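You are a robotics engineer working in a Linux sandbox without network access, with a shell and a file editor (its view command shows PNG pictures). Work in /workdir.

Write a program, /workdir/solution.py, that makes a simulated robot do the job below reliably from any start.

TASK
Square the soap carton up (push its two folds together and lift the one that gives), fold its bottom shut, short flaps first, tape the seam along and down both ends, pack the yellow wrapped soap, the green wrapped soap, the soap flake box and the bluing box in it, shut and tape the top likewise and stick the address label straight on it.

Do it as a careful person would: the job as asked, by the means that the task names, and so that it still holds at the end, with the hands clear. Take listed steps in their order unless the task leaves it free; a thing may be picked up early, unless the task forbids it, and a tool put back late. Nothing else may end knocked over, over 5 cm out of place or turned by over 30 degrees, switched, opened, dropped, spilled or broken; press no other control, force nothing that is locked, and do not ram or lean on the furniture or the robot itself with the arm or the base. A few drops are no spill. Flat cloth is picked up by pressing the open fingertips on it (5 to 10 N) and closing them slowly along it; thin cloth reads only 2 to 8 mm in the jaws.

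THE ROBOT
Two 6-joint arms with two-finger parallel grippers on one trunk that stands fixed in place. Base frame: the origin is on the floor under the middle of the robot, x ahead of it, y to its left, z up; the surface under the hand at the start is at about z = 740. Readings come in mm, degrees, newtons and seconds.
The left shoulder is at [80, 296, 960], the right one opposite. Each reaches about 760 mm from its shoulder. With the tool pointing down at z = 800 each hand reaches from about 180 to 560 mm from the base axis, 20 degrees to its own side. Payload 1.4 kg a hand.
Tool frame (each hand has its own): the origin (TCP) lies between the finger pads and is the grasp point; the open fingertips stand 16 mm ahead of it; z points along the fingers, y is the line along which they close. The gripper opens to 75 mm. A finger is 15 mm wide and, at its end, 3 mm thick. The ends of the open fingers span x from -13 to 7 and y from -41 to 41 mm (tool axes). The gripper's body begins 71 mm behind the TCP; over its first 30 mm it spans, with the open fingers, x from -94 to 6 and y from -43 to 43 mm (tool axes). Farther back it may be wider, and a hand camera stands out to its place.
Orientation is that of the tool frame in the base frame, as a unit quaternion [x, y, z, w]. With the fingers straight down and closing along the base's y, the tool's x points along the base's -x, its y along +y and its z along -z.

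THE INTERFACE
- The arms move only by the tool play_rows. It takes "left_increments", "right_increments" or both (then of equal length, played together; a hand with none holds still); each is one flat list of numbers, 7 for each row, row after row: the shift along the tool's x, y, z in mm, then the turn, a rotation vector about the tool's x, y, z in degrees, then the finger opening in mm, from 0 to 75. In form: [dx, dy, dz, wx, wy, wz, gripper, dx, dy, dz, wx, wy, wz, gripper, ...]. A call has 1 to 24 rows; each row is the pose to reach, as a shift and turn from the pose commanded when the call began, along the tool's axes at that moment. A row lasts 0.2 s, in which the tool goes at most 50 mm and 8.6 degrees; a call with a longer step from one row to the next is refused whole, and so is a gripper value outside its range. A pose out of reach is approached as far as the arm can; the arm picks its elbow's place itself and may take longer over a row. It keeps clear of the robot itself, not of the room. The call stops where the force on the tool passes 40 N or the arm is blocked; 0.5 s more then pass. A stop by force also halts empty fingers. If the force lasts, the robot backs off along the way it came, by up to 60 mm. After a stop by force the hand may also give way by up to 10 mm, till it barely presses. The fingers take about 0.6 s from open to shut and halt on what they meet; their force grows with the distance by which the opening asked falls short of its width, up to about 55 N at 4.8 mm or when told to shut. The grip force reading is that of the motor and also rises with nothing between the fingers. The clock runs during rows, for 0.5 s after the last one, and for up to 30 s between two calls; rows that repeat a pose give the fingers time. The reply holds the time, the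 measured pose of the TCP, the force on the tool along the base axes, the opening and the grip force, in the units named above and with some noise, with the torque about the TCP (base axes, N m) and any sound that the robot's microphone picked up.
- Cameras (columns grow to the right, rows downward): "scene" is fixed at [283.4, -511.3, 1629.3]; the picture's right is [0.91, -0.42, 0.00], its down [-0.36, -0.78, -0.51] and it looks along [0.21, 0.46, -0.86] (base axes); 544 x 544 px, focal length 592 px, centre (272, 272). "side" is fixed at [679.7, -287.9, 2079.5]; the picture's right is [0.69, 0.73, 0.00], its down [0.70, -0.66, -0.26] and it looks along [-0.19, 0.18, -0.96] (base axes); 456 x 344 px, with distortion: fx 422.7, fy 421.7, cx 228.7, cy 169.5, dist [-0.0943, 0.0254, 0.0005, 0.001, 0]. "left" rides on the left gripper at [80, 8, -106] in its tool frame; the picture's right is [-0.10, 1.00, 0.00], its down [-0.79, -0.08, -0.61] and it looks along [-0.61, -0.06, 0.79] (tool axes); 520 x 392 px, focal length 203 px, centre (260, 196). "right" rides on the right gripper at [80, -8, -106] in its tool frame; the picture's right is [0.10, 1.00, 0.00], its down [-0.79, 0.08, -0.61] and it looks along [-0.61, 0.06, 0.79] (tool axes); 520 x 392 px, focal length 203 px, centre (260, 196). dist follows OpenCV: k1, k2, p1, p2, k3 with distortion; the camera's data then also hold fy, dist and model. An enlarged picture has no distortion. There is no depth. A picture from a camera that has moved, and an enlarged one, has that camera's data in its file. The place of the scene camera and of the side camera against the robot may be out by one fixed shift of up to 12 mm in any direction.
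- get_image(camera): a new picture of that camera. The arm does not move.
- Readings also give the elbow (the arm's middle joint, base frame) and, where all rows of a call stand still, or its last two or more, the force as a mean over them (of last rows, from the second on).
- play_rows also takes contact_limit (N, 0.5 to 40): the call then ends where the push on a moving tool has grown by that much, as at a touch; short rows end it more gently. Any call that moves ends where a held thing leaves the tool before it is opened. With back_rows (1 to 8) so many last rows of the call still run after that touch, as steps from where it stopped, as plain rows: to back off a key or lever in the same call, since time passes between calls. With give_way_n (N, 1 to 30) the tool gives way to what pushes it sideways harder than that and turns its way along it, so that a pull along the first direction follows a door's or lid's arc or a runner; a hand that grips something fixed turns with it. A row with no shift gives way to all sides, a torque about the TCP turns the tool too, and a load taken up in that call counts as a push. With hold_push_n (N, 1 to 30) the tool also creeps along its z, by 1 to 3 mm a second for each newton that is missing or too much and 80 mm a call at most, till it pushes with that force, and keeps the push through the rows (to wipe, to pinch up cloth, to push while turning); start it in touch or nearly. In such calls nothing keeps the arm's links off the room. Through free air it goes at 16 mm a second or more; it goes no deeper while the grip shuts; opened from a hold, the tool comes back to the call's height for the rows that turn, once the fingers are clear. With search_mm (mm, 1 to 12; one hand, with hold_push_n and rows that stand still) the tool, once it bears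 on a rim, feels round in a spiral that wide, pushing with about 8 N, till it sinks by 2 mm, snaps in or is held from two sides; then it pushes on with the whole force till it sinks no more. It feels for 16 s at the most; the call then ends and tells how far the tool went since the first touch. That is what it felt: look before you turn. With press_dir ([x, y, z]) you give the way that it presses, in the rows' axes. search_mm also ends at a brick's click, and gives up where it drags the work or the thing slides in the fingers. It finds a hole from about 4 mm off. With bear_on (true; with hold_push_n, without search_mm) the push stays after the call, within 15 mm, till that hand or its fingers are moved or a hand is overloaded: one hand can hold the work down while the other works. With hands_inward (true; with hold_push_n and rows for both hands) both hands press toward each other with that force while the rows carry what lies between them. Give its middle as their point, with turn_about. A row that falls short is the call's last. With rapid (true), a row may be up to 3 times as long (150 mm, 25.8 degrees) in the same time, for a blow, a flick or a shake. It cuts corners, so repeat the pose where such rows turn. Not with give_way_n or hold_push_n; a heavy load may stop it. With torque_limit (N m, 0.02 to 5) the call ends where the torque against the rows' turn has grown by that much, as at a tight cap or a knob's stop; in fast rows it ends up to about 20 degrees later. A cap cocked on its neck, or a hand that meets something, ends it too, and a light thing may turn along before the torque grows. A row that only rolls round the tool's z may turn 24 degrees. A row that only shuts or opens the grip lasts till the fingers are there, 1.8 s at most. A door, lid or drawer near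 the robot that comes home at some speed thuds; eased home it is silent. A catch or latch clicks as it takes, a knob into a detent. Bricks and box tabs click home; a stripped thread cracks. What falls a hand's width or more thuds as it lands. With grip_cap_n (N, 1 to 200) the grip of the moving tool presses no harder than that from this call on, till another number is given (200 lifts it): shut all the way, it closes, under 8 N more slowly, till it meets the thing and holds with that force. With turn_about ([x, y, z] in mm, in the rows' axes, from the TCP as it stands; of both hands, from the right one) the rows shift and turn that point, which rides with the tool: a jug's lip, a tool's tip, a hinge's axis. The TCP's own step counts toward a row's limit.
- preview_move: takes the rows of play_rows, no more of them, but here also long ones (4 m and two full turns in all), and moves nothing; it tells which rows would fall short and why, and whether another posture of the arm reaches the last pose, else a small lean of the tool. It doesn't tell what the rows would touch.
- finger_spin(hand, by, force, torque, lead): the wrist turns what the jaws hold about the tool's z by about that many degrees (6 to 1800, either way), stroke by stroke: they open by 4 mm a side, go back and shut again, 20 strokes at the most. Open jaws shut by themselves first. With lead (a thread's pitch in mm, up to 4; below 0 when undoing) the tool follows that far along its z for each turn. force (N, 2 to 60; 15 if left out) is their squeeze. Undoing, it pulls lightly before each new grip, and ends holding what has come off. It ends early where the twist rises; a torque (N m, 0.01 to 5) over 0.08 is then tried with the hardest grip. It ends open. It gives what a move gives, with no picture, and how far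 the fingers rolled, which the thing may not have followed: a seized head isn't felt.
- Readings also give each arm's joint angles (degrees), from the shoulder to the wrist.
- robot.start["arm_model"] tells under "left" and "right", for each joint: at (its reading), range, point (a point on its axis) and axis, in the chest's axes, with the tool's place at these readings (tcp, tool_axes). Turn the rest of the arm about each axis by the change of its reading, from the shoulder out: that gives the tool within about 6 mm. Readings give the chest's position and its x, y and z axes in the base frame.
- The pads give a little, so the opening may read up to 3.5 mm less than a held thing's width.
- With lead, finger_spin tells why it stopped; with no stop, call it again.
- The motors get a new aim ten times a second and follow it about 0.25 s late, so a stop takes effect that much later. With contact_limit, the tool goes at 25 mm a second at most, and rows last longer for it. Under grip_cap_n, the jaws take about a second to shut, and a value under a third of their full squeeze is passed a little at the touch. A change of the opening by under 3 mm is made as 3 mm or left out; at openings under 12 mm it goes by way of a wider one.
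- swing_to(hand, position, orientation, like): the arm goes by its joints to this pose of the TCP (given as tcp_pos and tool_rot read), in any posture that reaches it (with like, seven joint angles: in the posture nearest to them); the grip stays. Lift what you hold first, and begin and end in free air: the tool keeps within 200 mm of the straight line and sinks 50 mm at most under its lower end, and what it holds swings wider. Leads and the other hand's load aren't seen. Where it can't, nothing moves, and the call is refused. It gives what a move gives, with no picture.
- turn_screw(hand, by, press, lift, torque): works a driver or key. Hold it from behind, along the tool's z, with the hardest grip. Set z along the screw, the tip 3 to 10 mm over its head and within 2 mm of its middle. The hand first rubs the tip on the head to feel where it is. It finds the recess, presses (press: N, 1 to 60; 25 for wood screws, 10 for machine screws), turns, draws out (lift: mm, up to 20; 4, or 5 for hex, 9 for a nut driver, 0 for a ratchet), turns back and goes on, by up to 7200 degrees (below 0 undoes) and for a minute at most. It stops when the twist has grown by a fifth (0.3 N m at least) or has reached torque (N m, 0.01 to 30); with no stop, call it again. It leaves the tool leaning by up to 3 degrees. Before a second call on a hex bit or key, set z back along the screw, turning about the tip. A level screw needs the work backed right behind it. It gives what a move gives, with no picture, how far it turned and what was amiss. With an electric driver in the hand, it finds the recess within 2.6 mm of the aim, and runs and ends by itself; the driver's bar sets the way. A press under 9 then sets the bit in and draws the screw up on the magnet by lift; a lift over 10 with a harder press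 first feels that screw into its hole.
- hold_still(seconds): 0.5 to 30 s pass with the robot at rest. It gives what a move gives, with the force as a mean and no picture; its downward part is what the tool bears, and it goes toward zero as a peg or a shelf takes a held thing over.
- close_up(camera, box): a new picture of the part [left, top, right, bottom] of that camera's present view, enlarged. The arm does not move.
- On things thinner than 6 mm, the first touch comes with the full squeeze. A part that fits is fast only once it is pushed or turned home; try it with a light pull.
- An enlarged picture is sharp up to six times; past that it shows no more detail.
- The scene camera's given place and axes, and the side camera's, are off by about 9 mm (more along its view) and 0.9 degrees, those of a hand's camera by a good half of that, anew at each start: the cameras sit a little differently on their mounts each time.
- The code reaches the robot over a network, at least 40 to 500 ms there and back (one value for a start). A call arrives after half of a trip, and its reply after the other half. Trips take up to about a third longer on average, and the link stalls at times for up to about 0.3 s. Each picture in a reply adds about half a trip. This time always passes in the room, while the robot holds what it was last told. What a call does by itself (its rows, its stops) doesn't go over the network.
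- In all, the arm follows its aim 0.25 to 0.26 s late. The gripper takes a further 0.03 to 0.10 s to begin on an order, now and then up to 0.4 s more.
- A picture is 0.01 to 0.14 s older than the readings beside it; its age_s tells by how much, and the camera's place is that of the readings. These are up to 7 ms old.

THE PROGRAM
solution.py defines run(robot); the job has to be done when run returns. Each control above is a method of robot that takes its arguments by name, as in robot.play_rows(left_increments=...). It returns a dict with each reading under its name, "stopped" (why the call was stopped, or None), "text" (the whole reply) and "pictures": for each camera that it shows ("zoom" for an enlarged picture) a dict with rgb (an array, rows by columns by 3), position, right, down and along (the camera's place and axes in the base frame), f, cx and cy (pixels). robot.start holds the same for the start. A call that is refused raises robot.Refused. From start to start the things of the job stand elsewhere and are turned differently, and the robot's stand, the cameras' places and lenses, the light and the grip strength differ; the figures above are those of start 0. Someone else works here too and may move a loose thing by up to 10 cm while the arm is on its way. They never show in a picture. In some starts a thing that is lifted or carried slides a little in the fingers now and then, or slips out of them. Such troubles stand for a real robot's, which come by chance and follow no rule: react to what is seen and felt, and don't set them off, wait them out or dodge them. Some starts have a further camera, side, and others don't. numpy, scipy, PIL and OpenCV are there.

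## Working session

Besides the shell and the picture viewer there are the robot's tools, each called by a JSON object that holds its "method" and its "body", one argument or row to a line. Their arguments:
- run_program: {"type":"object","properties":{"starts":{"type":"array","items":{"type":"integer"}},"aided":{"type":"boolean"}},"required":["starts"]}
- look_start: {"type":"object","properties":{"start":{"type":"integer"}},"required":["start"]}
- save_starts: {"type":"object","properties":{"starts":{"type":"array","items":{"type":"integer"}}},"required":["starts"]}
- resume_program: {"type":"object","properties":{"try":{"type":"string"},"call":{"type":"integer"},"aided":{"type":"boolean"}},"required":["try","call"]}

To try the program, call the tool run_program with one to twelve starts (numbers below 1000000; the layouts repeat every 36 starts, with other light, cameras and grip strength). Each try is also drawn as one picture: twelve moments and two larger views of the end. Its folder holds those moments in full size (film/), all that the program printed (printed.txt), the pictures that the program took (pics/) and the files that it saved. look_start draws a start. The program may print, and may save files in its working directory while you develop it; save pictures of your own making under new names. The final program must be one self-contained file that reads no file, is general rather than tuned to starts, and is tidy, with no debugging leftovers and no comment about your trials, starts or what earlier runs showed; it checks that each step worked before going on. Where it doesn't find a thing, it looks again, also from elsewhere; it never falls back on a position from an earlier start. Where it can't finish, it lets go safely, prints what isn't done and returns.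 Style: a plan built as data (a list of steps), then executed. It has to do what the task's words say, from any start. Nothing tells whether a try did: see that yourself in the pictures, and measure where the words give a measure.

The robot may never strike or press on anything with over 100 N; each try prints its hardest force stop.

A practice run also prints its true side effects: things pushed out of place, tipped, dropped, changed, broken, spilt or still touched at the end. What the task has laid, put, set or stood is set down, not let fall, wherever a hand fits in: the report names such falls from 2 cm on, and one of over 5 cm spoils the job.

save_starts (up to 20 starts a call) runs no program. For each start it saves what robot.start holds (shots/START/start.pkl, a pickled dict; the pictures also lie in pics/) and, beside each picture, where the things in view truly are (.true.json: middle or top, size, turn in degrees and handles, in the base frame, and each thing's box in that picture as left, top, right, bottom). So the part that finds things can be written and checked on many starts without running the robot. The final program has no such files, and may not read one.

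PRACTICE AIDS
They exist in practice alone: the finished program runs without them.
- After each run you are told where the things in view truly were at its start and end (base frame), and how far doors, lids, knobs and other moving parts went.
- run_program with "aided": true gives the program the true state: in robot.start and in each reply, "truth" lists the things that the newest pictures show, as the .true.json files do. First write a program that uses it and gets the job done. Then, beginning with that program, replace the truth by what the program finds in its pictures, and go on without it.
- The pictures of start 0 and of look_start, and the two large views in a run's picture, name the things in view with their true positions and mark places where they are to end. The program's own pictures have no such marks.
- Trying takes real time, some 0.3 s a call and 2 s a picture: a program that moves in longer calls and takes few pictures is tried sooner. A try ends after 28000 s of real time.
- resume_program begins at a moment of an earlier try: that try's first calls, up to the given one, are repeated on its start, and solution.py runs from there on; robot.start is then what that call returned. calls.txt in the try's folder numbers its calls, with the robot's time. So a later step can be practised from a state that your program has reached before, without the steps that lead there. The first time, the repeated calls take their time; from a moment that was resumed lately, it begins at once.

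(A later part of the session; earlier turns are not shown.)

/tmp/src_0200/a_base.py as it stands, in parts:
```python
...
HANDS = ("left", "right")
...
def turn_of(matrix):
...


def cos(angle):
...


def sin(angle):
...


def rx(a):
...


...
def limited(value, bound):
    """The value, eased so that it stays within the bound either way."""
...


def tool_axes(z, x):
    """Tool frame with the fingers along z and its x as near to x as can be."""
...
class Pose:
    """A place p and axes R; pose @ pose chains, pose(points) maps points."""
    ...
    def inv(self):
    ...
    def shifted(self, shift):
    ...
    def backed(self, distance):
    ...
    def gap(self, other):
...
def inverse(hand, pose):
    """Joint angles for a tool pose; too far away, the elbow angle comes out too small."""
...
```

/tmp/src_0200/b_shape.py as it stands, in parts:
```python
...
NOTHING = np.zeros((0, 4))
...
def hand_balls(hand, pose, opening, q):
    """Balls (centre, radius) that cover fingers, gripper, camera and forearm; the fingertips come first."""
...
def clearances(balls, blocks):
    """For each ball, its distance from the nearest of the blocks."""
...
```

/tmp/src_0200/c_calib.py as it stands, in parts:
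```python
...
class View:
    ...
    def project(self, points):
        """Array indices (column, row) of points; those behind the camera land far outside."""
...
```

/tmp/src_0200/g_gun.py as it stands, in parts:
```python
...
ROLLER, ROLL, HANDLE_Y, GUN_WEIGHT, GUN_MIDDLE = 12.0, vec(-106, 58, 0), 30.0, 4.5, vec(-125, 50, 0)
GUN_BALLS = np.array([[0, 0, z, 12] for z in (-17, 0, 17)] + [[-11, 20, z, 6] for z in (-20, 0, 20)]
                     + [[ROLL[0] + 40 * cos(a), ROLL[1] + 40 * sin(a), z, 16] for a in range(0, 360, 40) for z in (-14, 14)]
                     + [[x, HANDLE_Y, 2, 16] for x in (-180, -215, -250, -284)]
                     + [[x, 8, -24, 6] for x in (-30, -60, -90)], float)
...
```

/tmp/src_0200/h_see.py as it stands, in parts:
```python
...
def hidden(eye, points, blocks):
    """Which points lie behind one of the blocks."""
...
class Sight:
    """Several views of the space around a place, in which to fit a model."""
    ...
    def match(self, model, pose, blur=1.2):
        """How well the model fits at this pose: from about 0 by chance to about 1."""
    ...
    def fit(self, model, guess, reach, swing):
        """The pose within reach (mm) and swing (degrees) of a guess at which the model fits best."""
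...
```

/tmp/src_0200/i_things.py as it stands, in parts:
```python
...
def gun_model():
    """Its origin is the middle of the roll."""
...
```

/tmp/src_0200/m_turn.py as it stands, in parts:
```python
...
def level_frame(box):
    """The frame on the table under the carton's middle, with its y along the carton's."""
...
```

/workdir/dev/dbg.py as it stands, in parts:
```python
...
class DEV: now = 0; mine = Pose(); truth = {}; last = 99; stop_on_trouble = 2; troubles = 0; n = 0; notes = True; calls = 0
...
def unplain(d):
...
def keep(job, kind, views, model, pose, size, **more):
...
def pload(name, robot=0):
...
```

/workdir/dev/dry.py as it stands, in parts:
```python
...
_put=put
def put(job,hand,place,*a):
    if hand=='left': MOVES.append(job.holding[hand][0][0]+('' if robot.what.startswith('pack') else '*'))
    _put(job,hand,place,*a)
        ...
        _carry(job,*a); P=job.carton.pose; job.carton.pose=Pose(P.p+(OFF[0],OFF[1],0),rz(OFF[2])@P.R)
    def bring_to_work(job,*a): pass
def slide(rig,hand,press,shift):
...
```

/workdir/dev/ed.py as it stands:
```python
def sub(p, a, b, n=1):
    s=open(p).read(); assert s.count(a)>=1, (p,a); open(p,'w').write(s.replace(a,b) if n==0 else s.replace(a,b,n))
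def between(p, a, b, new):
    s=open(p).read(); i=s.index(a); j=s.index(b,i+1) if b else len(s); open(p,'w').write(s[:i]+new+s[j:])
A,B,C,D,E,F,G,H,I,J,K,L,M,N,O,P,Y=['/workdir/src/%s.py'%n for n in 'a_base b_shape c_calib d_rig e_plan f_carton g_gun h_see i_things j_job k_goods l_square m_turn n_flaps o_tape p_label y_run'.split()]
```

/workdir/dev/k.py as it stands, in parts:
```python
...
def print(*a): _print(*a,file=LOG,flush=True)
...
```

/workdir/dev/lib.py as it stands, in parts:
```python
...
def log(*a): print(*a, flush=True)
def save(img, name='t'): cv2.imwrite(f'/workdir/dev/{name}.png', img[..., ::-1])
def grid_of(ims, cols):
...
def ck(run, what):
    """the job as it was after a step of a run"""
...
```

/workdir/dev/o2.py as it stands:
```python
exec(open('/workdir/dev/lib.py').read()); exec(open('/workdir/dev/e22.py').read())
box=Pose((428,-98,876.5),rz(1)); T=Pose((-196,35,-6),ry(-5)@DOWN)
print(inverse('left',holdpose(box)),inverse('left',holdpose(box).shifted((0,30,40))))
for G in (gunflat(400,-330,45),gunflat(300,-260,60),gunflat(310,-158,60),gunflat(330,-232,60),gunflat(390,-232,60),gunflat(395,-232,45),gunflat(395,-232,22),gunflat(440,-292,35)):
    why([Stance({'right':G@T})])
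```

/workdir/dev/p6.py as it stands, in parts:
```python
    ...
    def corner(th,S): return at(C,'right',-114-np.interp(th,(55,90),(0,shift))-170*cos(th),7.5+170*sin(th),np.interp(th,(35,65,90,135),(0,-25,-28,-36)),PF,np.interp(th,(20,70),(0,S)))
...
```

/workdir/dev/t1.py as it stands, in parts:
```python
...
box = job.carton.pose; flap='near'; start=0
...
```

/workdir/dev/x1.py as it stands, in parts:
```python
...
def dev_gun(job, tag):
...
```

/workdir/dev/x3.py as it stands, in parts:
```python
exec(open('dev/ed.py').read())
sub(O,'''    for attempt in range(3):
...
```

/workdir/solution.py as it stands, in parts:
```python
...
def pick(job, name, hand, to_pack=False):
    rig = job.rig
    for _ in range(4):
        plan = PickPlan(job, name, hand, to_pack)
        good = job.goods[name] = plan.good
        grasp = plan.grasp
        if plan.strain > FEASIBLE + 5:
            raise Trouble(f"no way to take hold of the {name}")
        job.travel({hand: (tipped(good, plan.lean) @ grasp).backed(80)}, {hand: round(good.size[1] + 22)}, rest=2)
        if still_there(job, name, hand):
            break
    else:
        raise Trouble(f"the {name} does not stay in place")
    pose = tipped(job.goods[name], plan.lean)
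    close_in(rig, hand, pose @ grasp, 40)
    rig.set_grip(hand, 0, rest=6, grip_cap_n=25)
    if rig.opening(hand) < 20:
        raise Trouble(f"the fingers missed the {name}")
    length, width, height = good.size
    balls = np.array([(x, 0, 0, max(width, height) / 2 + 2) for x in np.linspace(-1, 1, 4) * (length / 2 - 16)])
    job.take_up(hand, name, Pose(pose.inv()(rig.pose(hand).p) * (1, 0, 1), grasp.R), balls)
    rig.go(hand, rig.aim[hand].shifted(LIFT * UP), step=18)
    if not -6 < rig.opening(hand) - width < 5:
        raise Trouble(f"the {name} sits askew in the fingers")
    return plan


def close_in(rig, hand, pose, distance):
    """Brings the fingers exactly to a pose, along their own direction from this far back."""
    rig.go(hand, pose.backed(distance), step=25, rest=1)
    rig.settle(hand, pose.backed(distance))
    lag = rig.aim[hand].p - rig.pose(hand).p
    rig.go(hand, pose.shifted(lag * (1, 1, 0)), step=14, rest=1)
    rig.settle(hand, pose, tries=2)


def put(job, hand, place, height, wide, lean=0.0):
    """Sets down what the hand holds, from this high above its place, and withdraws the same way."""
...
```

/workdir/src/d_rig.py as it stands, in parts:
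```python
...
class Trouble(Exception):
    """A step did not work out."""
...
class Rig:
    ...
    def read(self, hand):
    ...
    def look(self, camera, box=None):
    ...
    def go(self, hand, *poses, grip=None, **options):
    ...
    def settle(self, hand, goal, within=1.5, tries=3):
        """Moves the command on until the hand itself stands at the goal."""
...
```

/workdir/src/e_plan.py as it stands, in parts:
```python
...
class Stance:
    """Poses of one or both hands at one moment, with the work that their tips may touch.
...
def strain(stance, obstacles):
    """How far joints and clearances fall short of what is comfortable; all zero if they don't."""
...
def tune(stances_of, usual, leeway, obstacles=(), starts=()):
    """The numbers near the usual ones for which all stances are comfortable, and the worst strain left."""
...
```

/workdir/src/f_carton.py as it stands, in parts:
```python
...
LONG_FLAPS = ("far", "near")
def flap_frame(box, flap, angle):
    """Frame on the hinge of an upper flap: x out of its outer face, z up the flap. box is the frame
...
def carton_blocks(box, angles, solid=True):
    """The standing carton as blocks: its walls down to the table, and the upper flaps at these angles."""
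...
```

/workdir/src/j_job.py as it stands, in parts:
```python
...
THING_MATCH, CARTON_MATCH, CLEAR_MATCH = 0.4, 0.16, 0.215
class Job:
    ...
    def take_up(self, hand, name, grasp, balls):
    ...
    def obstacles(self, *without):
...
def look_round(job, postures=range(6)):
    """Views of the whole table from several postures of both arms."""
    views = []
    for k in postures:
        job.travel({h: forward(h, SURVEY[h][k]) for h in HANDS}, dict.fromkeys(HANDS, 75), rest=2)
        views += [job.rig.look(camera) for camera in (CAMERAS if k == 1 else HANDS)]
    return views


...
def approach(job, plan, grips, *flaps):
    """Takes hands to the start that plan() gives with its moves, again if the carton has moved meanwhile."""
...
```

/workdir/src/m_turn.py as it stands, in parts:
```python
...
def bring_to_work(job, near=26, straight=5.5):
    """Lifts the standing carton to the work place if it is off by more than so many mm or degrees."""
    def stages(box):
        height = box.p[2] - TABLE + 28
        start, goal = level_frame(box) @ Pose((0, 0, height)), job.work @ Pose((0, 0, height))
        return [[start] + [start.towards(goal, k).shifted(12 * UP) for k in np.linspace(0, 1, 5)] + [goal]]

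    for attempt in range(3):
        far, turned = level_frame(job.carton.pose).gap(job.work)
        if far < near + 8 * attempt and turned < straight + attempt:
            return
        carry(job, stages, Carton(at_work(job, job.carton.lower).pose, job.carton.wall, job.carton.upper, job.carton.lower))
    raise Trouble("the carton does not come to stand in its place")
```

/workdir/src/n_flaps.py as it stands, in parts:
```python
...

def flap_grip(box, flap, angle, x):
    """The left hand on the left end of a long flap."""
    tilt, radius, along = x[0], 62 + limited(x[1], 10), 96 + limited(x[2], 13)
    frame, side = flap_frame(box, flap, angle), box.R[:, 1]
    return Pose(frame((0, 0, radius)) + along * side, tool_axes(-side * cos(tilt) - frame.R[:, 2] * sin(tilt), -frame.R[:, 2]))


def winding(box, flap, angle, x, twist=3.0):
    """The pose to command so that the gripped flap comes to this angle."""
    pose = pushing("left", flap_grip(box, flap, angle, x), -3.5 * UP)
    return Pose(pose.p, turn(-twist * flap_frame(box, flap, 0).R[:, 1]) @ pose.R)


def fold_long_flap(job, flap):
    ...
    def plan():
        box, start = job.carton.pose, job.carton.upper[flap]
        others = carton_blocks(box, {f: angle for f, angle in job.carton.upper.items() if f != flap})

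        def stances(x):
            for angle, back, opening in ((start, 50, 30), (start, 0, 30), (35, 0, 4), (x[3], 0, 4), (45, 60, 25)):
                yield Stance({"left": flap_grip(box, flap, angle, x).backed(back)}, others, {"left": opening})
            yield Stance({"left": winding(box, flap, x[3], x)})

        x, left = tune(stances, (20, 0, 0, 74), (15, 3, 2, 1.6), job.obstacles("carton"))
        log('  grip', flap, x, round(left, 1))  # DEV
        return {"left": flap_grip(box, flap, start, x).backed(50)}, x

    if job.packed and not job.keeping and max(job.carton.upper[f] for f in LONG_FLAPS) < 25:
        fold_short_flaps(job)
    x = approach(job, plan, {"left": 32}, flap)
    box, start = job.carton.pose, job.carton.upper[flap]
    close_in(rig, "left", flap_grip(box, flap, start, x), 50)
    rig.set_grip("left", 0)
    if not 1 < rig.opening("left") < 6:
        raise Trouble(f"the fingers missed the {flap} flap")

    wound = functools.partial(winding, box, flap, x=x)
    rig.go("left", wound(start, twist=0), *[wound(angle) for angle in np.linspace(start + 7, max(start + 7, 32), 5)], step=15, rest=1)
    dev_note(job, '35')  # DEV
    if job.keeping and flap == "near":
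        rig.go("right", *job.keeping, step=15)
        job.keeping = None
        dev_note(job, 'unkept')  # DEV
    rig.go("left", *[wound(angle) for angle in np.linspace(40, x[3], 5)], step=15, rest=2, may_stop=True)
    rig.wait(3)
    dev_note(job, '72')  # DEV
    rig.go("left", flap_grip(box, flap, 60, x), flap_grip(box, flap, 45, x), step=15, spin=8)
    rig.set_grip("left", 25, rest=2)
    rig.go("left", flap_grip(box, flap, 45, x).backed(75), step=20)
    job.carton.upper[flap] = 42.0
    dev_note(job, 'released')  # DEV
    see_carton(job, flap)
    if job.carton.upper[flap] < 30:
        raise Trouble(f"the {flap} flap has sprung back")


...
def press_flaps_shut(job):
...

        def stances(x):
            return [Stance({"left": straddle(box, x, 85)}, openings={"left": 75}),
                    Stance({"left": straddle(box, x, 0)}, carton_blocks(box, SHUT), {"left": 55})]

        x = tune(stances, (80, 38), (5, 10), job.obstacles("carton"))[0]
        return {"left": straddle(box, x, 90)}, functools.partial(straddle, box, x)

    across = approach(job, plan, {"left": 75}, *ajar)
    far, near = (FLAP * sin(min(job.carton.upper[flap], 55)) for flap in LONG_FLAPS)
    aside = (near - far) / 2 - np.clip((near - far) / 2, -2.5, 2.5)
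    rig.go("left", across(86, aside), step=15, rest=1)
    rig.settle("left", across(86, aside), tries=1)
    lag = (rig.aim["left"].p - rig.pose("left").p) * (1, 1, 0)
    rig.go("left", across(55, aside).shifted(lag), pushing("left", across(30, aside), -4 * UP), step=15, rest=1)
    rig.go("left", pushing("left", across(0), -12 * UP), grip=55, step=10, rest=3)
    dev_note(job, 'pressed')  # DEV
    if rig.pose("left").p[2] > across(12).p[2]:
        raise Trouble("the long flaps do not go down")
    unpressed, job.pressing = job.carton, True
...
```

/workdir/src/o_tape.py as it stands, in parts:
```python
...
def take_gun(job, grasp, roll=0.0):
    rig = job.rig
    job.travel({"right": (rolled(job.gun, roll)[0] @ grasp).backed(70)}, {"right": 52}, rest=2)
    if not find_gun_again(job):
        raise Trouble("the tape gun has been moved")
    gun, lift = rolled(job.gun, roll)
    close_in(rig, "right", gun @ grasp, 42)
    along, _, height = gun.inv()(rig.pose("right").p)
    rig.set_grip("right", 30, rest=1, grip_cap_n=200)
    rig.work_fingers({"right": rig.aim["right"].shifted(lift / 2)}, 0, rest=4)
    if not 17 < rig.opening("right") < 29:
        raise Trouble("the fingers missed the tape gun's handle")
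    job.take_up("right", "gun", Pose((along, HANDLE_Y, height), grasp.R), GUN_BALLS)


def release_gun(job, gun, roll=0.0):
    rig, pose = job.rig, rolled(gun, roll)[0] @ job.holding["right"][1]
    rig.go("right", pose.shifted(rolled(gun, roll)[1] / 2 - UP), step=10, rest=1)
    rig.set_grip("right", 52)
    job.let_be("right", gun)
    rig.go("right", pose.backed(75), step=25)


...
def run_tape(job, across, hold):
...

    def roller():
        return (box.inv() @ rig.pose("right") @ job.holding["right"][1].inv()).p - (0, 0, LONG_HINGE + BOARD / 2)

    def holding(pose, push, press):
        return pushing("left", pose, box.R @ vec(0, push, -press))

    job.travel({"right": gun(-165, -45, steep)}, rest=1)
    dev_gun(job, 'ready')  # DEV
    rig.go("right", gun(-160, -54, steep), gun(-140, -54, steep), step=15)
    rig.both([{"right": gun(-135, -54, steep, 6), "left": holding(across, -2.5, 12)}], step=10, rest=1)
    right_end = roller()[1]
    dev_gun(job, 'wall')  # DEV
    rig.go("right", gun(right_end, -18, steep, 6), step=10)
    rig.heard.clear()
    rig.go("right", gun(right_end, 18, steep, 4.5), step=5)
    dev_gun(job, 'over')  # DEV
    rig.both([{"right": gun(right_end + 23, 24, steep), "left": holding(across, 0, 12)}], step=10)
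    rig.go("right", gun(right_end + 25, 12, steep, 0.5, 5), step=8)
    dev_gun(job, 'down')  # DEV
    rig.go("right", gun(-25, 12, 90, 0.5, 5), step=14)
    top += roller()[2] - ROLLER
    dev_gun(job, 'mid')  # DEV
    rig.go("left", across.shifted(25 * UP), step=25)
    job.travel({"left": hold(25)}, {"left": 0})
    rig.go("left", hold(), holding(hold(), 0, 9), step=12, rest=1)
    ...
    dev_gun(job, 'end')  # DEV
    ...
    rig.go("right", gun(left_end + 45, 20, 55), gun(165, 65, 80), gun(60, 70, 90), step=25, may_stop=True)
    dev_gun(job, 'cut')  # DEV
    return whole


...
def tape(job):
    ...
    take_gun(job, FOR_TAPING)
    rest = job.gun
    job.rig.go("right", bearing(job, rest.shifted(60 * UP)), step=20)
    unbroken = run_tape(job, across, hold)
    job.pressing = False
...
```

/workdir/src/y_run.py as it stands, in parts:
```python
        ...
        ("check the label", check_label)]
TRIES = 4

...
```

```bash
cd /workdir; cat src/h_see.py; sed -n 1,60p src/c_calib.py
```

```text
# ---------------------------------------------------------------- fitting models to pictures

# Ranges of log(red / green), log(blue / green) and the brightest channel; yellow may be paler where it is less red.
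COLOURS = {"yellow": ((-0.08, 0.31), (-3, -0.25), (80, 256)), "orange": ((0.33, 0.75), (-3, -0.52), (45, 256)),
           "green": ((-0.8, -0.14), (-1.2, -0.2), (40, 256)), "blue": ((-1.5, -0.08), (0.24, 2), (45, 256)),
           "pink": ((0.13, 0.52), (-0.03, 0.3), (95, 256)), "red": ((0.55, 2), (-0.5, 0.1), (75, 256)),
           "wood": ((0.1, 0.42), (-0.62, -0.17), (45, 256)), "white": ((-0.13, 0.1), (-0.1, 0.16), (125, 256)),
           "dark": ((-0.35, 0.15), (-0.15, 0.4), (0, 105))}
WOOD = vec(0.21, 0, -0.33)
DIRECTIONS = 12


def chroma(rgb):
    logs = np.log(rgb.astype(np.float32) + 8)
    return logs - logs[..., 1:2]


def coloured(rgb, cast, colour):
    tint = chroma(rgb) - cast
    values = (tint[..., 0], tint[..., 2] + 1.5 * (colour == "yellow") * tint[..., 0], rgb.max(-1))
    return np.all([(v > low) & (v < high) for v, (low, high) in zip(values, COLOURS[colour])], 0).astype(np.float32)


def hidden(eye, points, blocks):
    """Which points lie behind one of the blocks."""
    places, axes, sizes = (np.array(v) for v in zip(*[(b.pose.p, b.pose.R, b.size) for b in blocks]))
    start, ray = (points - places[:, None]) @ axes, (eye - points) @ axes + 1e-9
    half = np.sign(ray) * (sizes[:, None] / 2 - 0.7)
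    enter, leave = ((-half - start) / ray).max(2), ((half - start) / ray).min(2)
    return ((leave > np.maximum(enter, 0)) & (enter < 1)).any(0)


def mosaic(views, colour, grid, screens=(), other=False):
    """For each point of a level grid, the share of the views of it that show this (or an other) colour there."""
    seen = [v.sees(grid) for v in views]
    if screens:
        seen = [s & ~hidden(v.pose.p, grid.reshape(-1, 3), screens).reshape(s.shape) for v, s in zip(views, seen)]
    shown = [s * np.abs(other - v.sample(coloured(v.rgb, v.cast, colour), grid)) for v, s in zip(views, seen)]
    return (np.sum(shown, 0) / (np.sum(seen, 0) + 0.3)).astype(np.float32)


class Model:
    """What a thing looks like, in its own frame: blocks, points on edges and spots of colour."""

    def __init__(self, blocks, spacing, outlined=None):
        self.blocks, self.spacing, self.marks = blocks, spacing, np.zeros((0, 8))
        for block in blocks if outlined is None else outlined:
            corners = block.corners()
            for i in range(8):
                for j in {i | 1, i | 2, i | 4} - {i}:
                    self.add_line(corners[i], corners[j])

    def add(self, marks):
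        """Each mark is a place, the run of its edge, the number of its colour (-1 on an edge) and a weight."""
        self.marks = np.vstack([self.marks, marks])

    def add_line(self, a, b):
        count = int(round(np.linalg.norm(b - a) / self.spacing))
        if count:
            run = unit(b - a)
            self.add([(*p, *run, -1, 1) for p in a + (b - a) * (np.arange(count)[:, None] + 0.5) / count])

    def add_circle(self, centre, radius):
        self.add([(*(centre + radius * vec(cos(a), sin(a), 0)), -sin(a), cos(a), 0, -1, 1)
                  for a in np.arange(0, 360, math.degrees(self.spacing / radius))])

    def add_spots(self, colour, weight, xs, ys, zs):
        self.add([(x, y, z, 1, 0, 0, list(COLOURS).index(colour), weight) for x in xs for y in ys for z in zs])


class Clues:
    """Edges by direction, and colours, in the part of a view that shows the space around a place."""

    def __init__(self, view, place, radius, screens):
        self.view, self.screens, self.maps = view, list(screens), {}
        self.scale = view.f / max(math.dist(place, view.pose.p), 100)
        pixels = view.project(Block(Pose(place), [2 * radius] * 3).corners())
        size = np.array(view.rgb.shape[1::-1])
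        self.low = np.clip(pixels.min(0), 0, size - 8).astype(int)
        high = np.clip(pixels.max(0) if pixels.min() > -9999 else size, self.low + 8, size).astype(int)
        part = np.s_[self.low[1]:high[1], self.low[0]:high[0]]
        self.rgb, self.free = view.rgb[part], view.free[part].astype(np.float32)
        smooth = cv2.GaussianBlur(np.log(self.rgb.astype(np.float32) + 15), (0, 0), max(0.6, 0.9 * self.scale))
        channels = smooth @ np.float32([[0.33, 1.5, -0.7], [0.34, -1.5, -0.7], [0.33, 0, 1.4]]) * max(1, 1.4 * self.scale)
        gx, gy = (cv2.Sobel(channels, cv2.CV_32F, *d, scale=1 / 8) for d in ((1, 0), (0, 1)))
        xx, xy, yy = (gx * gx).sum(2), (gx * gy).sum(2), (gy * gy).sum(2)
        across = [np.sqrt(np.abs(xx * sin(a) ** 2 - 2 * xy * sin(a) * cos(a) + yy * cos(a) ** 2))
                  for a in np.arange(DIRECTIONS) * 180 / DIRECTIONS]
        excess = [np.maximum(g - 2 * across[k - DIRECTIONS // 2], 0) for k, g in enumerate(across)]
        self.edges = [np.sqrt(np.minimum(e / 0.12, 2)) * e / (e + 0.008) * self.free for e in excess]

    def blurred(self, image, mm):
        sigma = max(mm * self.scale, 0.5)
        return cv2.GaussianBlur(image, (0, 0), sigma) if sigma < 3 else cv2.stackBlur(image, (int(2.4 * sigma) * 2 + 1,) * 2)

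    def map(self, channel, blur):
        if (channel, blur) not in self.maps:
            if channel < DIRECTIONS:
                edges = self.edges[channel]
                image = (self.blurred(edges, blur) - self.blurred(edges, 4 * blur + 4)) * (1 + blur / 2)
            else:
                image = self.blurred(coloured(self.rgb, self.view.cast, list(COLOURS)[channel - DIRECTIONS]), blur)
            self.maps[channel, blur] = image * self.free
        return self.maps[channel, blur]

    def scores(self, model, pose, shifts, blur):
        """The summed clues under the visible marks for each shift of the pose, and how much was in view."""
        marks = model.marks[~hidden(pose.inv()(self.view.pose.p), model.marks[:, :3], model.blocks)]
        points = pose(marks[:, :3])
        if self.screens:
            shown = ~hidden(self.view.pose.p, points, self.screens)
            marks, points = marks[shown], points[shown]
        if not len(marks):
            return np.zeros(len(shifts)), 0.0
        run = self.view.project(points + marks[:, 3:6] @ pose.R.T) - self.view.project(points)
        direction = np.round(np.arctan2(run[:, 1], run[:, 0]) / np.pi * DIRECTIONS) % DIRECTIONS
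        channels = np.where(marks[:, 6] < 0, direction, DIRECTIONS + marks[:, 6]).astype(int)
        weights = marks[:, 7] * np.where(marks[:, 6] < 0, np.minimum(1, np.linalg.norm(run, axis=1) / self.scale), 1)
        weights *= min(1.0, self.scale) ** 0.5
        pixels = (self.view.project(points[:, None] + shifts) - self.low).astype(np.float32).clip(-1e4, 1e4)
        total = np.zeros(len(shifts))
        for channel in set(channels):
            part = pixels[channels == channel]
            total += weights[channels == channel] @ cv2.remap(self.map(channel, blur), part, None, cv2.INTER_LINEAR)
        return total, np.maximum(weights, 0) @ self.view.sees(points[None])[0]


class Sight:
    """Several views of the space around a place, in which to fit a model."""

    def __init__(self, views, place, radius, screens=()):
        around = place + level_grid(*[np.linspace(-0.6, 0.6, 7) * radius] * 2, 0)
        worth = [v.sees(around).mean() * (v.f / math.dist(place, v.pose.p)) ** 0.5 for v in views]
        self.clues = [Clues(views[i], place, radius, screens) for i in np.argsort(worth)[-5:] if worth[i] > 0]

    def scores(self, model, pose, shifts, blur):
        return sum((c.scores(model, pose, shifts, blur)[0] for c in self.clues), np.zeros(len(shifts)))

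    def match(self, model, pose, blur=1.2):
        """How well the model fits at this pose: from about 0 by chance to about 1."""
        parts = [c.scores(model, pose, np.zeros((1, 3)), blur) for c in self.clues]
        return sum(p[0][0] for p in parts) / (sum(p[1] for p in parts) + 0.12 * len(model.marks))

    def best_near(self, model, pose, reach, swing, step, count=1):
        """The best distinct poses on a grid of level shifts and turns about the upright."""
        radius = np.linalg.norm((model.marks[:, :3] @ pose.R.T)[:, :2], axis=1).mean()
        offsets = step * np.arange(-int(reach / step), int(reach / step) + 1.0)
        shifts = level_grid(offsets, offsets, 0).reshape(-1, 3)
        yaws = np.linspace(-swing, swing, 2 * math.ceil(math.radians(swing) * radius / step) + 1)
        scores = np.array([self.scores(model, Pose(pose.p, rz(a) @ pose.R), shifts, max(1.2, 0.7 * step)) for a in yaws])
        found = []
        for _ in range(count):
            i, j = np.unravel_index(scores.argmax(), scores.shape)
            found.append(Pose(pose.p + shifts[j], rz(yaws[i]) @ pose.R))
            scores[np.ix_(np.abs(yaws - yaws[i]) < math.degrees(2.5 * step / radius),
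                          np.linalg.norm(shifts - shifts[j], axis=1) < 2.5 * step)] = -np.inf
        return found

    def fit(self, model, guess, reach, swing):
        """The pose within reach (mm) and swing (degrees) of a guess at which the model fits best."""
        radius = np.linalg.norm((model.marks[:, :3] @ guess.R.T)[:, :2], axis=1).mean()
        poses = self.best_near(model, guess, reach, swing, 8, 3) if reach > 8 else [guess]
        poses = [self.best_near(model, p, 9, math.degrees(6 / radius), 3)[0] for p in poses]
        pose = max(poses, key=lambda p: self.scores(model, p, np.zeros((1, 3)), 2.1)[0])
        return self.best_near(model, pose, 3, math.degrees(2.4 / radius), 0.75)[0]

# ---------------------------------------------------------------- pictures

class View:
    """A picture with the pose of its camera (axes: right, down, along)."""

    def __init__(self, picture, camera, pose=None):
        self.rgb, self.camera = picture["rgb"], camera
        self.f, self.centre = picture["f"], vec(picture["cx"], picture["cy"])
        axes = np.column_stack([picture[k] for k in ("right", "down", "along")])
        self.told = Pose(picture["position"], Rotation.from_matrix(axes).as_matrix())
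        self.pose = pose or self.told
        self.free, self.cast = np.ones(self.rgb.shape[:2], np.uint8), np.zeros(3)

    def project(self, points):
        """Array indices (column, row) of points; those behind the camera land far outside."""
        local = (np.asarray(points, float) - self.pose.p) @ self.pose.R
        depth = local[..., 2:]
        pixels = self.centre - 0.5 + self.f * local[..., :2] / np.maximum(depth, 5)
        return np.where(depth > 5, pixels, -1e4)

    def rays(self, pixels):
        flat = (np.asarray(pixels, float) + 0.5 - self.centre) / self.f
        return np.concatenate([flat, np.ones_like(flat[..., :1])], -1) @ self.pose.R.T

    def mask_out(self, balls):
        """Marks the pixels in which these balls show as not free."""
        rows, columns = self.free.shape
        rays = self.rays(np.stack(np.meshgrid(np.arange(1.5, columns, 4), np.arange(1.5, rows, 4)), -1))
        offsets = balls[:, :3] - self.pose.p
        far, radius = np.linalg.norm(offsets, axis=1), balls[:, 3] + 6
        tangent = np.where(far > radius + 25, np.sqrt(np.abs(far ** 2 - radius ** 2)), np.inf)
        covered = (rays / np.linalg.norm(rays, axis=2, keepdims=True) @ offsets.T > tangent).any(2)
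        covered = cv2.morphologyEx(covered.astype(np.uint8), cv2.MORPH_CLOSE, np.ones((5, 5)))
        self.free = 1 - cv2.resize(covered, (columns, rows), interpolation=cv2.INTER_NEAREST)

    def sample(self, image, points, smooth=cv2.INTER_LINEAR):
        """Values of an image of this view at a two-dimensional array of points."""
        pixels = np.clip(self.project(points), -1e4, 1e4).astype(np.float32)
        return cv2.remap(image, pixels[..., 0], pixels[..., 1], smooth)

    def sees(self, points):
        return self.sample(self.free, points, cv2.INTER_NEAREST) > 0


def level_grid(xs, ys, z):
    x, y = np.meshgrid(xs, ys, indexing="ij")
    return np.stack([x, y, np.full_like(x, z)], -1)


# ---------------------------------------------------------------- self-calibration

FINGERTIPS = np.array([[7, -39.8, 15.7], [7, 39.8, 15.7]])


def find_fingertips(views):
    """Pixels of both open fingertips: they are the part that is colourless in every view."""
    colour = np.percentile([v.rgb[140:230].astype(np.float32) @ vec(1.5, 0, -1) for v in views], 70, axis=0)
    colour = cv2.resize(colour.astype(np.float32), None, fx=4, fy=4, interpolation=cv2.INTER_CUBIC)
    tips = []
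```

```bash
cd /workdir; cat > /tmp/e.py <<'E'
exec(open('dev/ed.py').read())
between(K,'def close_in(','def put(','''def close_in(rig, hand, start, pose):
    """Brings the fingers exactly to a pose, straight from a start just before it."""
    rig.go(hand, start, step=25, rest=1)
    rig.settle(hand, start)
    lag = rig.aim[hand].p - rig.pose(hand).p
    rig.go(hand, pose.shifted(lag * (1, 1, 0)), step=14, rest=1)
    rig.settle(hand, pose, tries=2)


''')
sub(K,'close_in(rig, hand, pose @ grasp, 40)','close_in(rig, hand, (pose @ grasp).backed(40), pose @ grasp)')
sub(O,'close_in(rig, "right", gun @ grasp, 42)','close_in(rig, "right", (gun @ grasp).backed(42), gun @ grasp)')
between(N,'def flap_grip(','def winding(','''def flap_grip(box, flap, angle, x, off=0.0):
    """The left hand on the left end of a long flap, or this far off over its corner."""
    tilt, radius, along = x[0], 62 + limited(x[1], 10) + off * sin(38), 96 + limited(x[2], 13) + off * cos(38)
    frame, side = flap_frame(box, flap, angle), box.R[:, 1]
    return Pose(frame((0, 0, radius)) + along * side, tool_axes(-side * cos(tilt) - frame.R[:, 2] * sin(tilt), -frame.R[:, 2]))


''')
sub(N,'''            for angle, back, opening in ((start, 50, 30), (start, 0, 30), (35, 0, 4), (x[3], 0, 4), (45, 60, 25)):
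                yield Stance({"left": flap_grip(box, flap, angle, x).backed(back)}, others, {"left": opening})
''','''            for angle, off, opening in ((start, 55, 30), (start, 0, 30), (35, 0, 4), (54, 0, 4), (64, 0, 4), (x[3], 0, 4), (45, 65, 25)):
                yield Stance({"left": flap_grip(box, flap, angle, x, off)}, others, {"left": opening})
''')
sub(N,'return {"left": flap_grip(box, flap, start, x).backed(50)}, x','return {"left": flap_grip(box, flap, start, x, 55)}, x')
sub(N,'close_in(rig, "left", flap_grip(box, flap, start, x), 50)','close_in(rig, "left", flap_grip(box, flap, start, x, 55), flap_grip(box, flap, start, x))')
sub(N,'flap_grip(box, flap, 45, x).backed(75)','flap_grip(box, flap, 45, x, 70)')
sub(N,'''    across = approach(job, plan, {"left": 75}, *ajar)
''','''    across = approach(job, plan, {"left": 75}, *ajar)
    if not in_place(job, 55, 13):
        raise Trouble("the carton has been moved")
''')
sub(M,'''def bring_to_work(''','''def in_place(job, near, straight):
    far, turned = level_frame(job.carton.pose).gap(job.work)
    return far < near and turned < straight


def bring_to_work(''')
sub(M,'''        far, turned = level_frame(job.carton.pose).gap(job.work)
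        if far < near + 8 * attempt and turned < straight + attempt:
''','''        if in_place(job, near + 8 * attempt, straight + attempt):
''')
sub(J,'dict.fromkeys(HANDS, 75), rest=2)\n        views +=','{h: 75 for h in HANDS if h not in job.holding}, rest=2)\n        views +=')
sub(Y,'TRIES = 4','TRIES = 6')
sub(O,'''def release_gun(''','''def check_grasp(job):
    """Measures how the gun sits in the fingers, for it may have slid or turned between them."""
    rig, grasp, model = job.rig, job.holding["right"][1], gun_model()
    rig.held["right"] = NOTHING
    view, between_pads = rig.look("right"), Pose(ROLL, rx(90))
    view.pose = (rig.pose("right") @ grasp.inv() @ between_pads).inv() @ view.pose
    sight = Sight([view], np.zeros(3), 160)
    pose = sight.fit(model, Pose(R=rx(-90)), 32, 12)
    slip = between_pads @ pose @ Pose(-ROLL)
    log('  grasp', slip.p, turn_of(slip.R), 'm=%.2f %.2f' % (sight.match(model, pose), sight.match(model, Pose(R=rx(-90)))), keep(job, 'grasp', [view], model, pose, 380))  # DEV
    far = np.linalg.norm(slip.p) * (sight.match(model, pose) > THING_MATCH)
    job.take_up("right", "gun", slip.inv() @ grasp if far > 50 else grasp, GUN_BALLS)


def release_gun(''')
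sub(O,'''    dev_gun(job, 'ready')  # DEV
''','''    dev_gun(job, 'ready')  # DEV
    check_grasp(job)
''')
sub(O,'''    dev_gun(job, 'mid')  # DEV
''','''    dev_gun(job, 'mid')  # DEV
    check_grasp(job)  # DEV
''')
sub(O,'''    dev_gun(job, 'cut')  # DEV
''','''    dev_gun(job, 'cut')  # DEV
    check_grasp(job)  # DEV
''')
sub(O,'''    rest = job.gun
''','''    rest = job.gun
    check_grasp(job)  # DEV
''')
E
python3 /tmp/e.py; cat > /tmp/t10.py <<'E'
exec(open('/workdir/dev/lib.py').read())
for run,step,flap in (('078_start175',"fold the top's far",'near'),('078_start173',"fold the top's far",'near'),('078_start152',"fold the top's far",'near'),('078_start152',"fold the bottom's far",'near'),('078_start152',"fold the top's short",'far'),('078_start152',"set the carton in",'far'),('078_start146',"fold the top's far",'near'),('078_start178',"fold the top's far",'near')):
    job=ck(run,step); box=job.carton.pose; start=0
    others = carton_blocks(box, {f: angle for f, angle in job.carton.upper.items() if f != flap}); far=[b for b,f in zip(others,[f for f in job.carton.upper if f!=flap]) if f in LONG_FLAPS]
    def stances(x):
        for angle, off, opening in ((start, 55, 30), (start, 0, 30), (35, 0, 4), (54, 0, 4), (64, 0, 4), (x[3], 0, 4), (45, 65, 25)):
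            yield Stance({"left": flap_grip(box, flap, angle, x, off)}, others, {"left": opening})
        yield Stance({"left": winding(box, flap, x[3], x)})
    x, left = tune(stances, (20, 0, 0, 74), (15, 3, 2, 1.6), job.obstacles("carton"))
    print(run[-3:],step[9:12],flap,x,round(left,1),[round(strain(s,job.obstacles('carton')).max()) for s in stances(x)],[round(clearances(hand_balls('left',P,3,inverse('left',P)),far).min()) for a in (45,50,55,60,65,70) for P in [flap_grip(box,flap,a,x)]])
E
export OMP_NUM_THREADS=1 OPENBLAS_NUM_THREADS=1; python3 /tmp/t10.py
```

```text
175 top near [14.4  2.1  8.  68.7] 5.8 [4, 0, 0, 3, 3, 6, 0, 1] [20, 12, 8, 9, 8, 7]
173 top near [14.1 -0.2  7.7 68.8] 6.1 [5, 0, 0, 4, 3, 6, 0, 1] [20, 12, 8, 9, 8, 7]
152 top near [14.5 -2.2  8.3 68.8] 6.2 [5, 0, 0, 4, 4, 6, 0, 2] [19, 11, 7, 8, 7, 6]
152 bot near [ 4.7 -0.1  1.  73.4] 1.1 [0, 0, 0, 0, 0, 1, 0, 0] [22, 15, 11, 12, 11, 12]
152 top far [20.3 -3.3  0.  68.2] 2.8 [0, 0, 0, 0, 0, 1, 0, 3] [30, 23, 18, 15, 12, 10]
152 art far [13.2  0.2  0.5 73.5] 0.9 [0, 0, 0, 0, 0, 1, 0, 0] [39, 33, 27, 22, 17, 14]
146 top near [12.9  2.2  6.4 68.7] 6.1 [0, 0, 0, 2, 3, 6, 0, 2] [21, 13, 10, 10, 9, 7]
178 top near [12.5  1.   6.1 69.1] 6.0 [0, 0, 0, 2, 3, 6, 0, 1] [21, 13, 10, 11, 9, 8]
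```

```bash
cd /workdir; for s in 146 147 149 150 152 164 168 173 175 178 179; do grep -h "^  grip \|^  v.*{'near': \|^  v.*{'far': [0-9]*}" runs/078_start$s/log.txt | sed 's/  */ /g' | awk '/grip/{printf "%s | ", $0; n=0; next} {n++; if(n==2){match($0,/\{[^}]*\}/); print substr($0,RSTART,RLENGTH)}}' | tail -2; done
```

```text
 grip far [19.5 -3.7 -0.6 69.5] 2.3 | {'far': 37}
 grip near [15.7 6.6 7.1 70.8] 7.2 | {'near': 41}
 grip far [20.3 -3.4 0. 68.3] 2.8 | {'far': 42}
 grip near [18.9 4.9 10. 72.5] 10.7 | {'near': 40}
 grip near [ 6.5 0.2 0.9 73.5] 1.0 | {'near': 41}
 grip far [20.2 -3.5 -0.1 68.7] 2.6 |  grip near [19.2 8.6 9.9 71.3] 9.7 | {'near': 42}
 grip far [13.3 -0.1 0.5 73.5] 0.9 |  grip near [ 6.5 0.2 0.9 73.5] 1.0 | {'near': 43}
 grip far [21. -2.9 0.8 67.3] 3.0 |  grip near [20.1 7.1 10.3 71.8] 10.3 | {'near': 40}
 grip far [20.3 -3.3 0. 68.2] 2.8 | {'far': 42}
 grip near [18.9 5.2 10.1 72.9] 10.7 | {'near': 36}
 grip far [13.3 -0.1 0.5 73.5] 0.9 |  grip near [ 6.5 0.2 0.9 73.5] 1.0 | {'near': 41}
 grip far [20.2 -3.5 -0.1 68.6] 2.7 |  grip near [18.3 6.9 9.5 72.2] 8.8 | {'near': 41}
 grip far [20. -3.4 -0.3 68.6] 2.7 | {'far': 39}
 grip near [17.4 6.1 8.8 71.6] 8.1 | {'near': 39}
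 grip near [19. 6.4 10. 72.4] 9.8 | {'near': 27}
 grip near [12.8 0.5 5.1 69.7] 5.8 | {'near': 40}
 grip far [20.8 -3.1 0.5 67.6] 2.9 |  grip near [19.6 7.8 10.3 72. ] 9.8 | {'near': 26}
 grip near [16.7 6.7 7.5 70.9] 7.8 | {'near': 40}
 grip far [13.3 -0.1 0.5 73.5] 0.9 |  grip near [ 6.5 0.2 0.9 73.5] 1.0 | {'near': 42}
 grip far [20.3 -4.5 0.1 71.1] 2.3 |  grip near [12.6 2.1 5. 69.4] 5.7 | {'near': 39}
 grip far [13.3 -0.1 0.5 73.5] 0.9 |  grip near [ 4.8 0. 1. 73.5] 1.1 | {'near': 43}
 grip far [20.9 -3.1 0.6 67.6] 2.9 |  grip near [19.7 7.3 10.2 72.2] 10.0 | {'near': 42}
```

```bash
cd /workdir; printf 'DEV.stop_on_trouble = 3\nDEV.last = 20\n' > dev/o2.py; ./mk dev/o2.py; grep DONE runs/078_start173/log.txt | sed -n 17,20p
```

```text
04:02:46
DONE 16 set the packed carton in its place call 483 t=975.4 real 1829 cpu 222
DONE 17 fold the top's short flaps call 506 t=1022.1 real 1908 cpu 232
DONE 18 fold the top's far long flap call 530 t=1060.1 real 1978 cpu 237
DONE 19 fold the top's near long flap call 584 t=1151.0 real 2119 cpu 255
```

{"method": "resume_program", "body": {
  "try": "078_start175",
  "call": 568,
  "aided": true
}}

```text
start 175: the program ran to its end; ended at 1397 s after 157 calls; force stops 0; side effects: none; picture: runs/079_start175/film.png
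truly, at the start (base frame, mm): soap carton middle [483.0, -200.0, 742.0], turned -97.0 degrees; wrapped soap middle [311.0, -117.0, 759.0], turned 95.0 degrees; soap carton inside top [438.0, -194.0, 828.0], turned -97.0 degrees; wrapped soap middle [337.0, 41.0, 759.0], turned 91.0 degrees; soap flake box middle [489.0, 37.0, 759.0], turned 156.0 degrees; bluing box middle [478.0, 153.0, 756.0], turned -113.0 degrees; address label middle [630.0, 57.0, 815.0], turned -83.0 degrees; soap carton back bottom flap middle [369.0, -357.0, 752.0], turned to 0.0 degrees (shut 90.0, open 0.0); soap carton front bottom flap middle [389.0, -189.0, 742.0], turned to 0.0 degrees (shut 90.0, open 0.0); soap carton left bottom flap middle [397.0, -154.0, 749.0], turned to 0.0 degrees (shut 90.0, open 0.0); soap carton right bottom flap middle [369.0, -393.0, 745.0], turned to -0.0 degrees (shut 90.0, open 0.0); soap carton back wall middle [462.0, -368.0, 752.0], turned to 178.0 degrees (shut 90.0, open 0.0); soap carton left wall middle [487.0, -165.0, 749.0], turned to 2.0 degrees (shut 90.0, open 0.0); soap carton right wall middle [458.0, -404.0, 745.0], turned to 2.0 degrees (shut 90.0, open 0.0); soap carton back top flap middle [555.0, -380.0, 752.0], turned to 0.0 degrees (shut 90.0, open 0.0); soap carton front top flap middle [576.0, -211.0, 742.0], turned to 0.0 degrees (shut 90.0, open 0.0)
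truly, at the end (base frame, mm): soap carton middle [488.0, -146.0, 792.0], turned -55.0 degrees; wrapped soap middle [456.0, -184.0, 765.0], turned 124.0 degrees; soap carton inside top [417.0, -196.0, 748.0], turned -55.0 degrees; wrapped soap middle [396.0, -226.0, 765.0], turned -57.0 degrees; soap flake box middle [459.0, -187.0, 803.0], turned 124.0 degrees; bluing box middle [396.0, -222.0, 800.0], turned 124.0 degrees; address label middle [630.0, 57.0, 815.0], turned -83.0 degrees; soap carton back wall middle [346.0, -246.0, 792.0], turned to 90.5 degrees (shut 90.0, open 0.0); soap carton back top flap middle [382.0, -221.0, 843.0], turned to 90.2 degrees (shut 90.0, open 0.0); soap carton right top flap middle [462.0, -261.0, 839.0], turned to 90.0 degrees (shut 90.0, open 0.0); soap carton back bottom flap middle [382.0, -221.0, 742.0], turned to 90.0 degrees (shut 90.0, open 0.0); soap carton left top flap middle [372.0, -130.0, 828.0], turned to 104.9 degrees (shut 90.0, open 0.0); soap carton right wall middle [486.0, -297.0, 792.0], turned to 89.5 degrees (shut 90.0, open 0.0); soap carton front top flap middle [453.0, -171.0, 843.0], turned to 90.2 degrees (shut 90.0, open 0.0); soap carton left wall middle [348.0, -96.0, 792.0], turned to 89.5 degrees (shut 90.0, open 0.0); soap carton left bottom flap middle [372.0, -131.0, 752.0], turned to 98.3 degrees (shut 90.0, open 0.0)
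truly, parts that move: soap carton back bottom flap turns from 90 (shut) to 0 (open) degrees: 0 at the start, 0 to 90.6 on the way, 90 at the end; soap carton front bottom flap turns from 90 (shut) to 0 (open) degrees: 0 at the start, 0 to 90.9 on the way, 90 at the end; soap carton left bottom flap turns from 90 (shut) to 0 (open) degrees: 0 at the start, 0 to 172 on the way, 98.3 at the end; soap carton right bottom flap turns from 90 (shut) to 0 (open) degrees: -0 at the start, -0 to 172 on the way, 89.7 at the end; soap carton back wall turns from 90 (shut) to 0 (open) degrees: 178 at the start, 45 to 178 on the way, 90.5 at the end; soap carton left wall turns from 90 (shut) to 0 (open) degrees: 2 at the start, 2 to 135 on the way, 89.5 at the end; soap carton right wall turns from 90 (shut) to 0 (open) degrees: 2 at the start, 2 to 135 on the way, 89.5 at the end; soap carton back top flap turns from 90 (shut) to 0 (open) degrees: 0 at the start, 0 to 90.3 on the way, 90.2 at the end
tape the top: the tape does not run the whole way
The carton is packed, taped and labelled.
```

```bash
cd /workdir; W=190 dev/lg 079 175 | grep "grasp\|gun ready\|gun mid\|gun cut\|TROUBLE\|tape s\|DONE"; ls runs/079_start175/*grasp.png
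```

```text
 grasp [3.3 0 16.7] [0 -7.8 0 ] m=0.73 0.43 v1148_grasp
 gun ready t=1161 [-1.2 -164.1 -50.9] op 21.8 rrrrrrrrrrs gun err [-22.6 -2.4 0.1] TRUE [419.3 -194.6 792 ] yaw 33.7
 grasp [3.7 0 -48.3] [0 5.6 -0 ] m=0.70 -0.00 v1160_grasp
 gun mid t=1176 [-0.7 -20.7 8.2] op 21.8 gun err [-23.8 -3 -2.5] TRUE [419.3 -194.6 792 ] yaw 33.7
 grasp [1.3 0 -54.7] [0 9.5 -0 ] m=0.78 -0.02 v1176_grasp
 gun cut t=1215 [-1.4 59.9 61.8] op 21.8 rrrsrs gun err [6.7 -6.5 -4.8] TRUE [417.9 -195.1 792 ] yaw 35.0
 grasp [-0.9 0 -7 ] [0 3.1 -0 ] m=0.81 0.76 v1214_grasp
 tape s [37 46 50 73 55 50 47 24 1 1 -99 -99] l [16 37 33 132 92 67 31 11 -99 -99 67 58] r [-1 1 1 0 0 2 1 1 -99 -99 -99 -99]
TROUBLE tape the top the tape does not run the whole way [('tape', 2624)]
 grasp [3.6 0 12.8] [0 -6.5 0 ] m=0.78 0.44 v1300_grasp
 gun ready t=1313 [-0.4 -165.5 -48 ] op 21.8 rrrsrs gun err [1.1 -3 1.3] TRUE [417.7 -195.1 792 ] yaw 35.0
 grasp [4.2 0 8.5] [0 -6.9 0 ] m=0.75 0.21 v1312_grasp
 gun mid t=1328 [-0 -22 10.9] op 21.8 rrr gun err [-0.1 -2.9 -1.3] TRUE [417.7 -195.1 792 ] yaw 35.0
 grasp [4.3 0 8.3] [0 -6.5 0 ] m=0.74 0.24 v1328_grasp
 gun cut t=1366 [0.4 59.2 68.2] op 21.8 rrrrrrrrrrrrsrs gun err [-0.2 -6.3 0.1] TRUE [417.9 -195.1 792 ] yaw 35.0
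 grasp [2.9 0 -10.1] [0 2.4 -0 ] m=0.70 0.08 v1366_grasp
 tape s [57 61 66 69 66 65 66 68 71 69 -99 -99] l [17 25 36 40 39 38 29 15 -99 -99 69 71] r [35 26 17 26 29 24 20 23 -99 -99 -99 -99]
DONE 20 tape the top call 725 t=1396.4 real 1261 cpu 39
runs/079_start175/v1148_grasp.png
runs/079_start175/v1160_grasp.png
runs/079_start175/v1176_grasp.png
runs/079_start175/v1214_grasp.png
runs/079_start175/v1300_grasp.png
runs/079_start175/v1312_grasp.png
runs/079_start175/v1328_grasp.png
runs/079_start175/v1366_grasp.png
```

```bash
cd /workdir; python3 - <<'E'
exec(open('/workdir/dev/lib.py').read())
ims=[]
for f in sorted(glob.glob('runs/079_start175/*grasp.pkl')):
    d=pload(f); v=unplain(d['views'][0]); im=v.rgb.copy(); m=gun_model(); mk=m.marks[~hidden(d['pose'].inv()(v.pose.p), m.marks[:, :3], m.blocks)]
    im[v.free==0]//=2
    for u,x in zip(v.project(d['pose'](mk[:,:3])),mk):
        if abs(u).max()<2000: cv2.circle(im,tuple(int(round(a)) for a in u),2,(0,255,255) if x[6]<0 else (255,255,255),-1)
    ims.append(im)
save(cv2.resize(grid_of(ims,4),None,fx=0.8,fy=0.8,interpolation=cv2.INTER_AREA))
E
```

```text
(no output)
```

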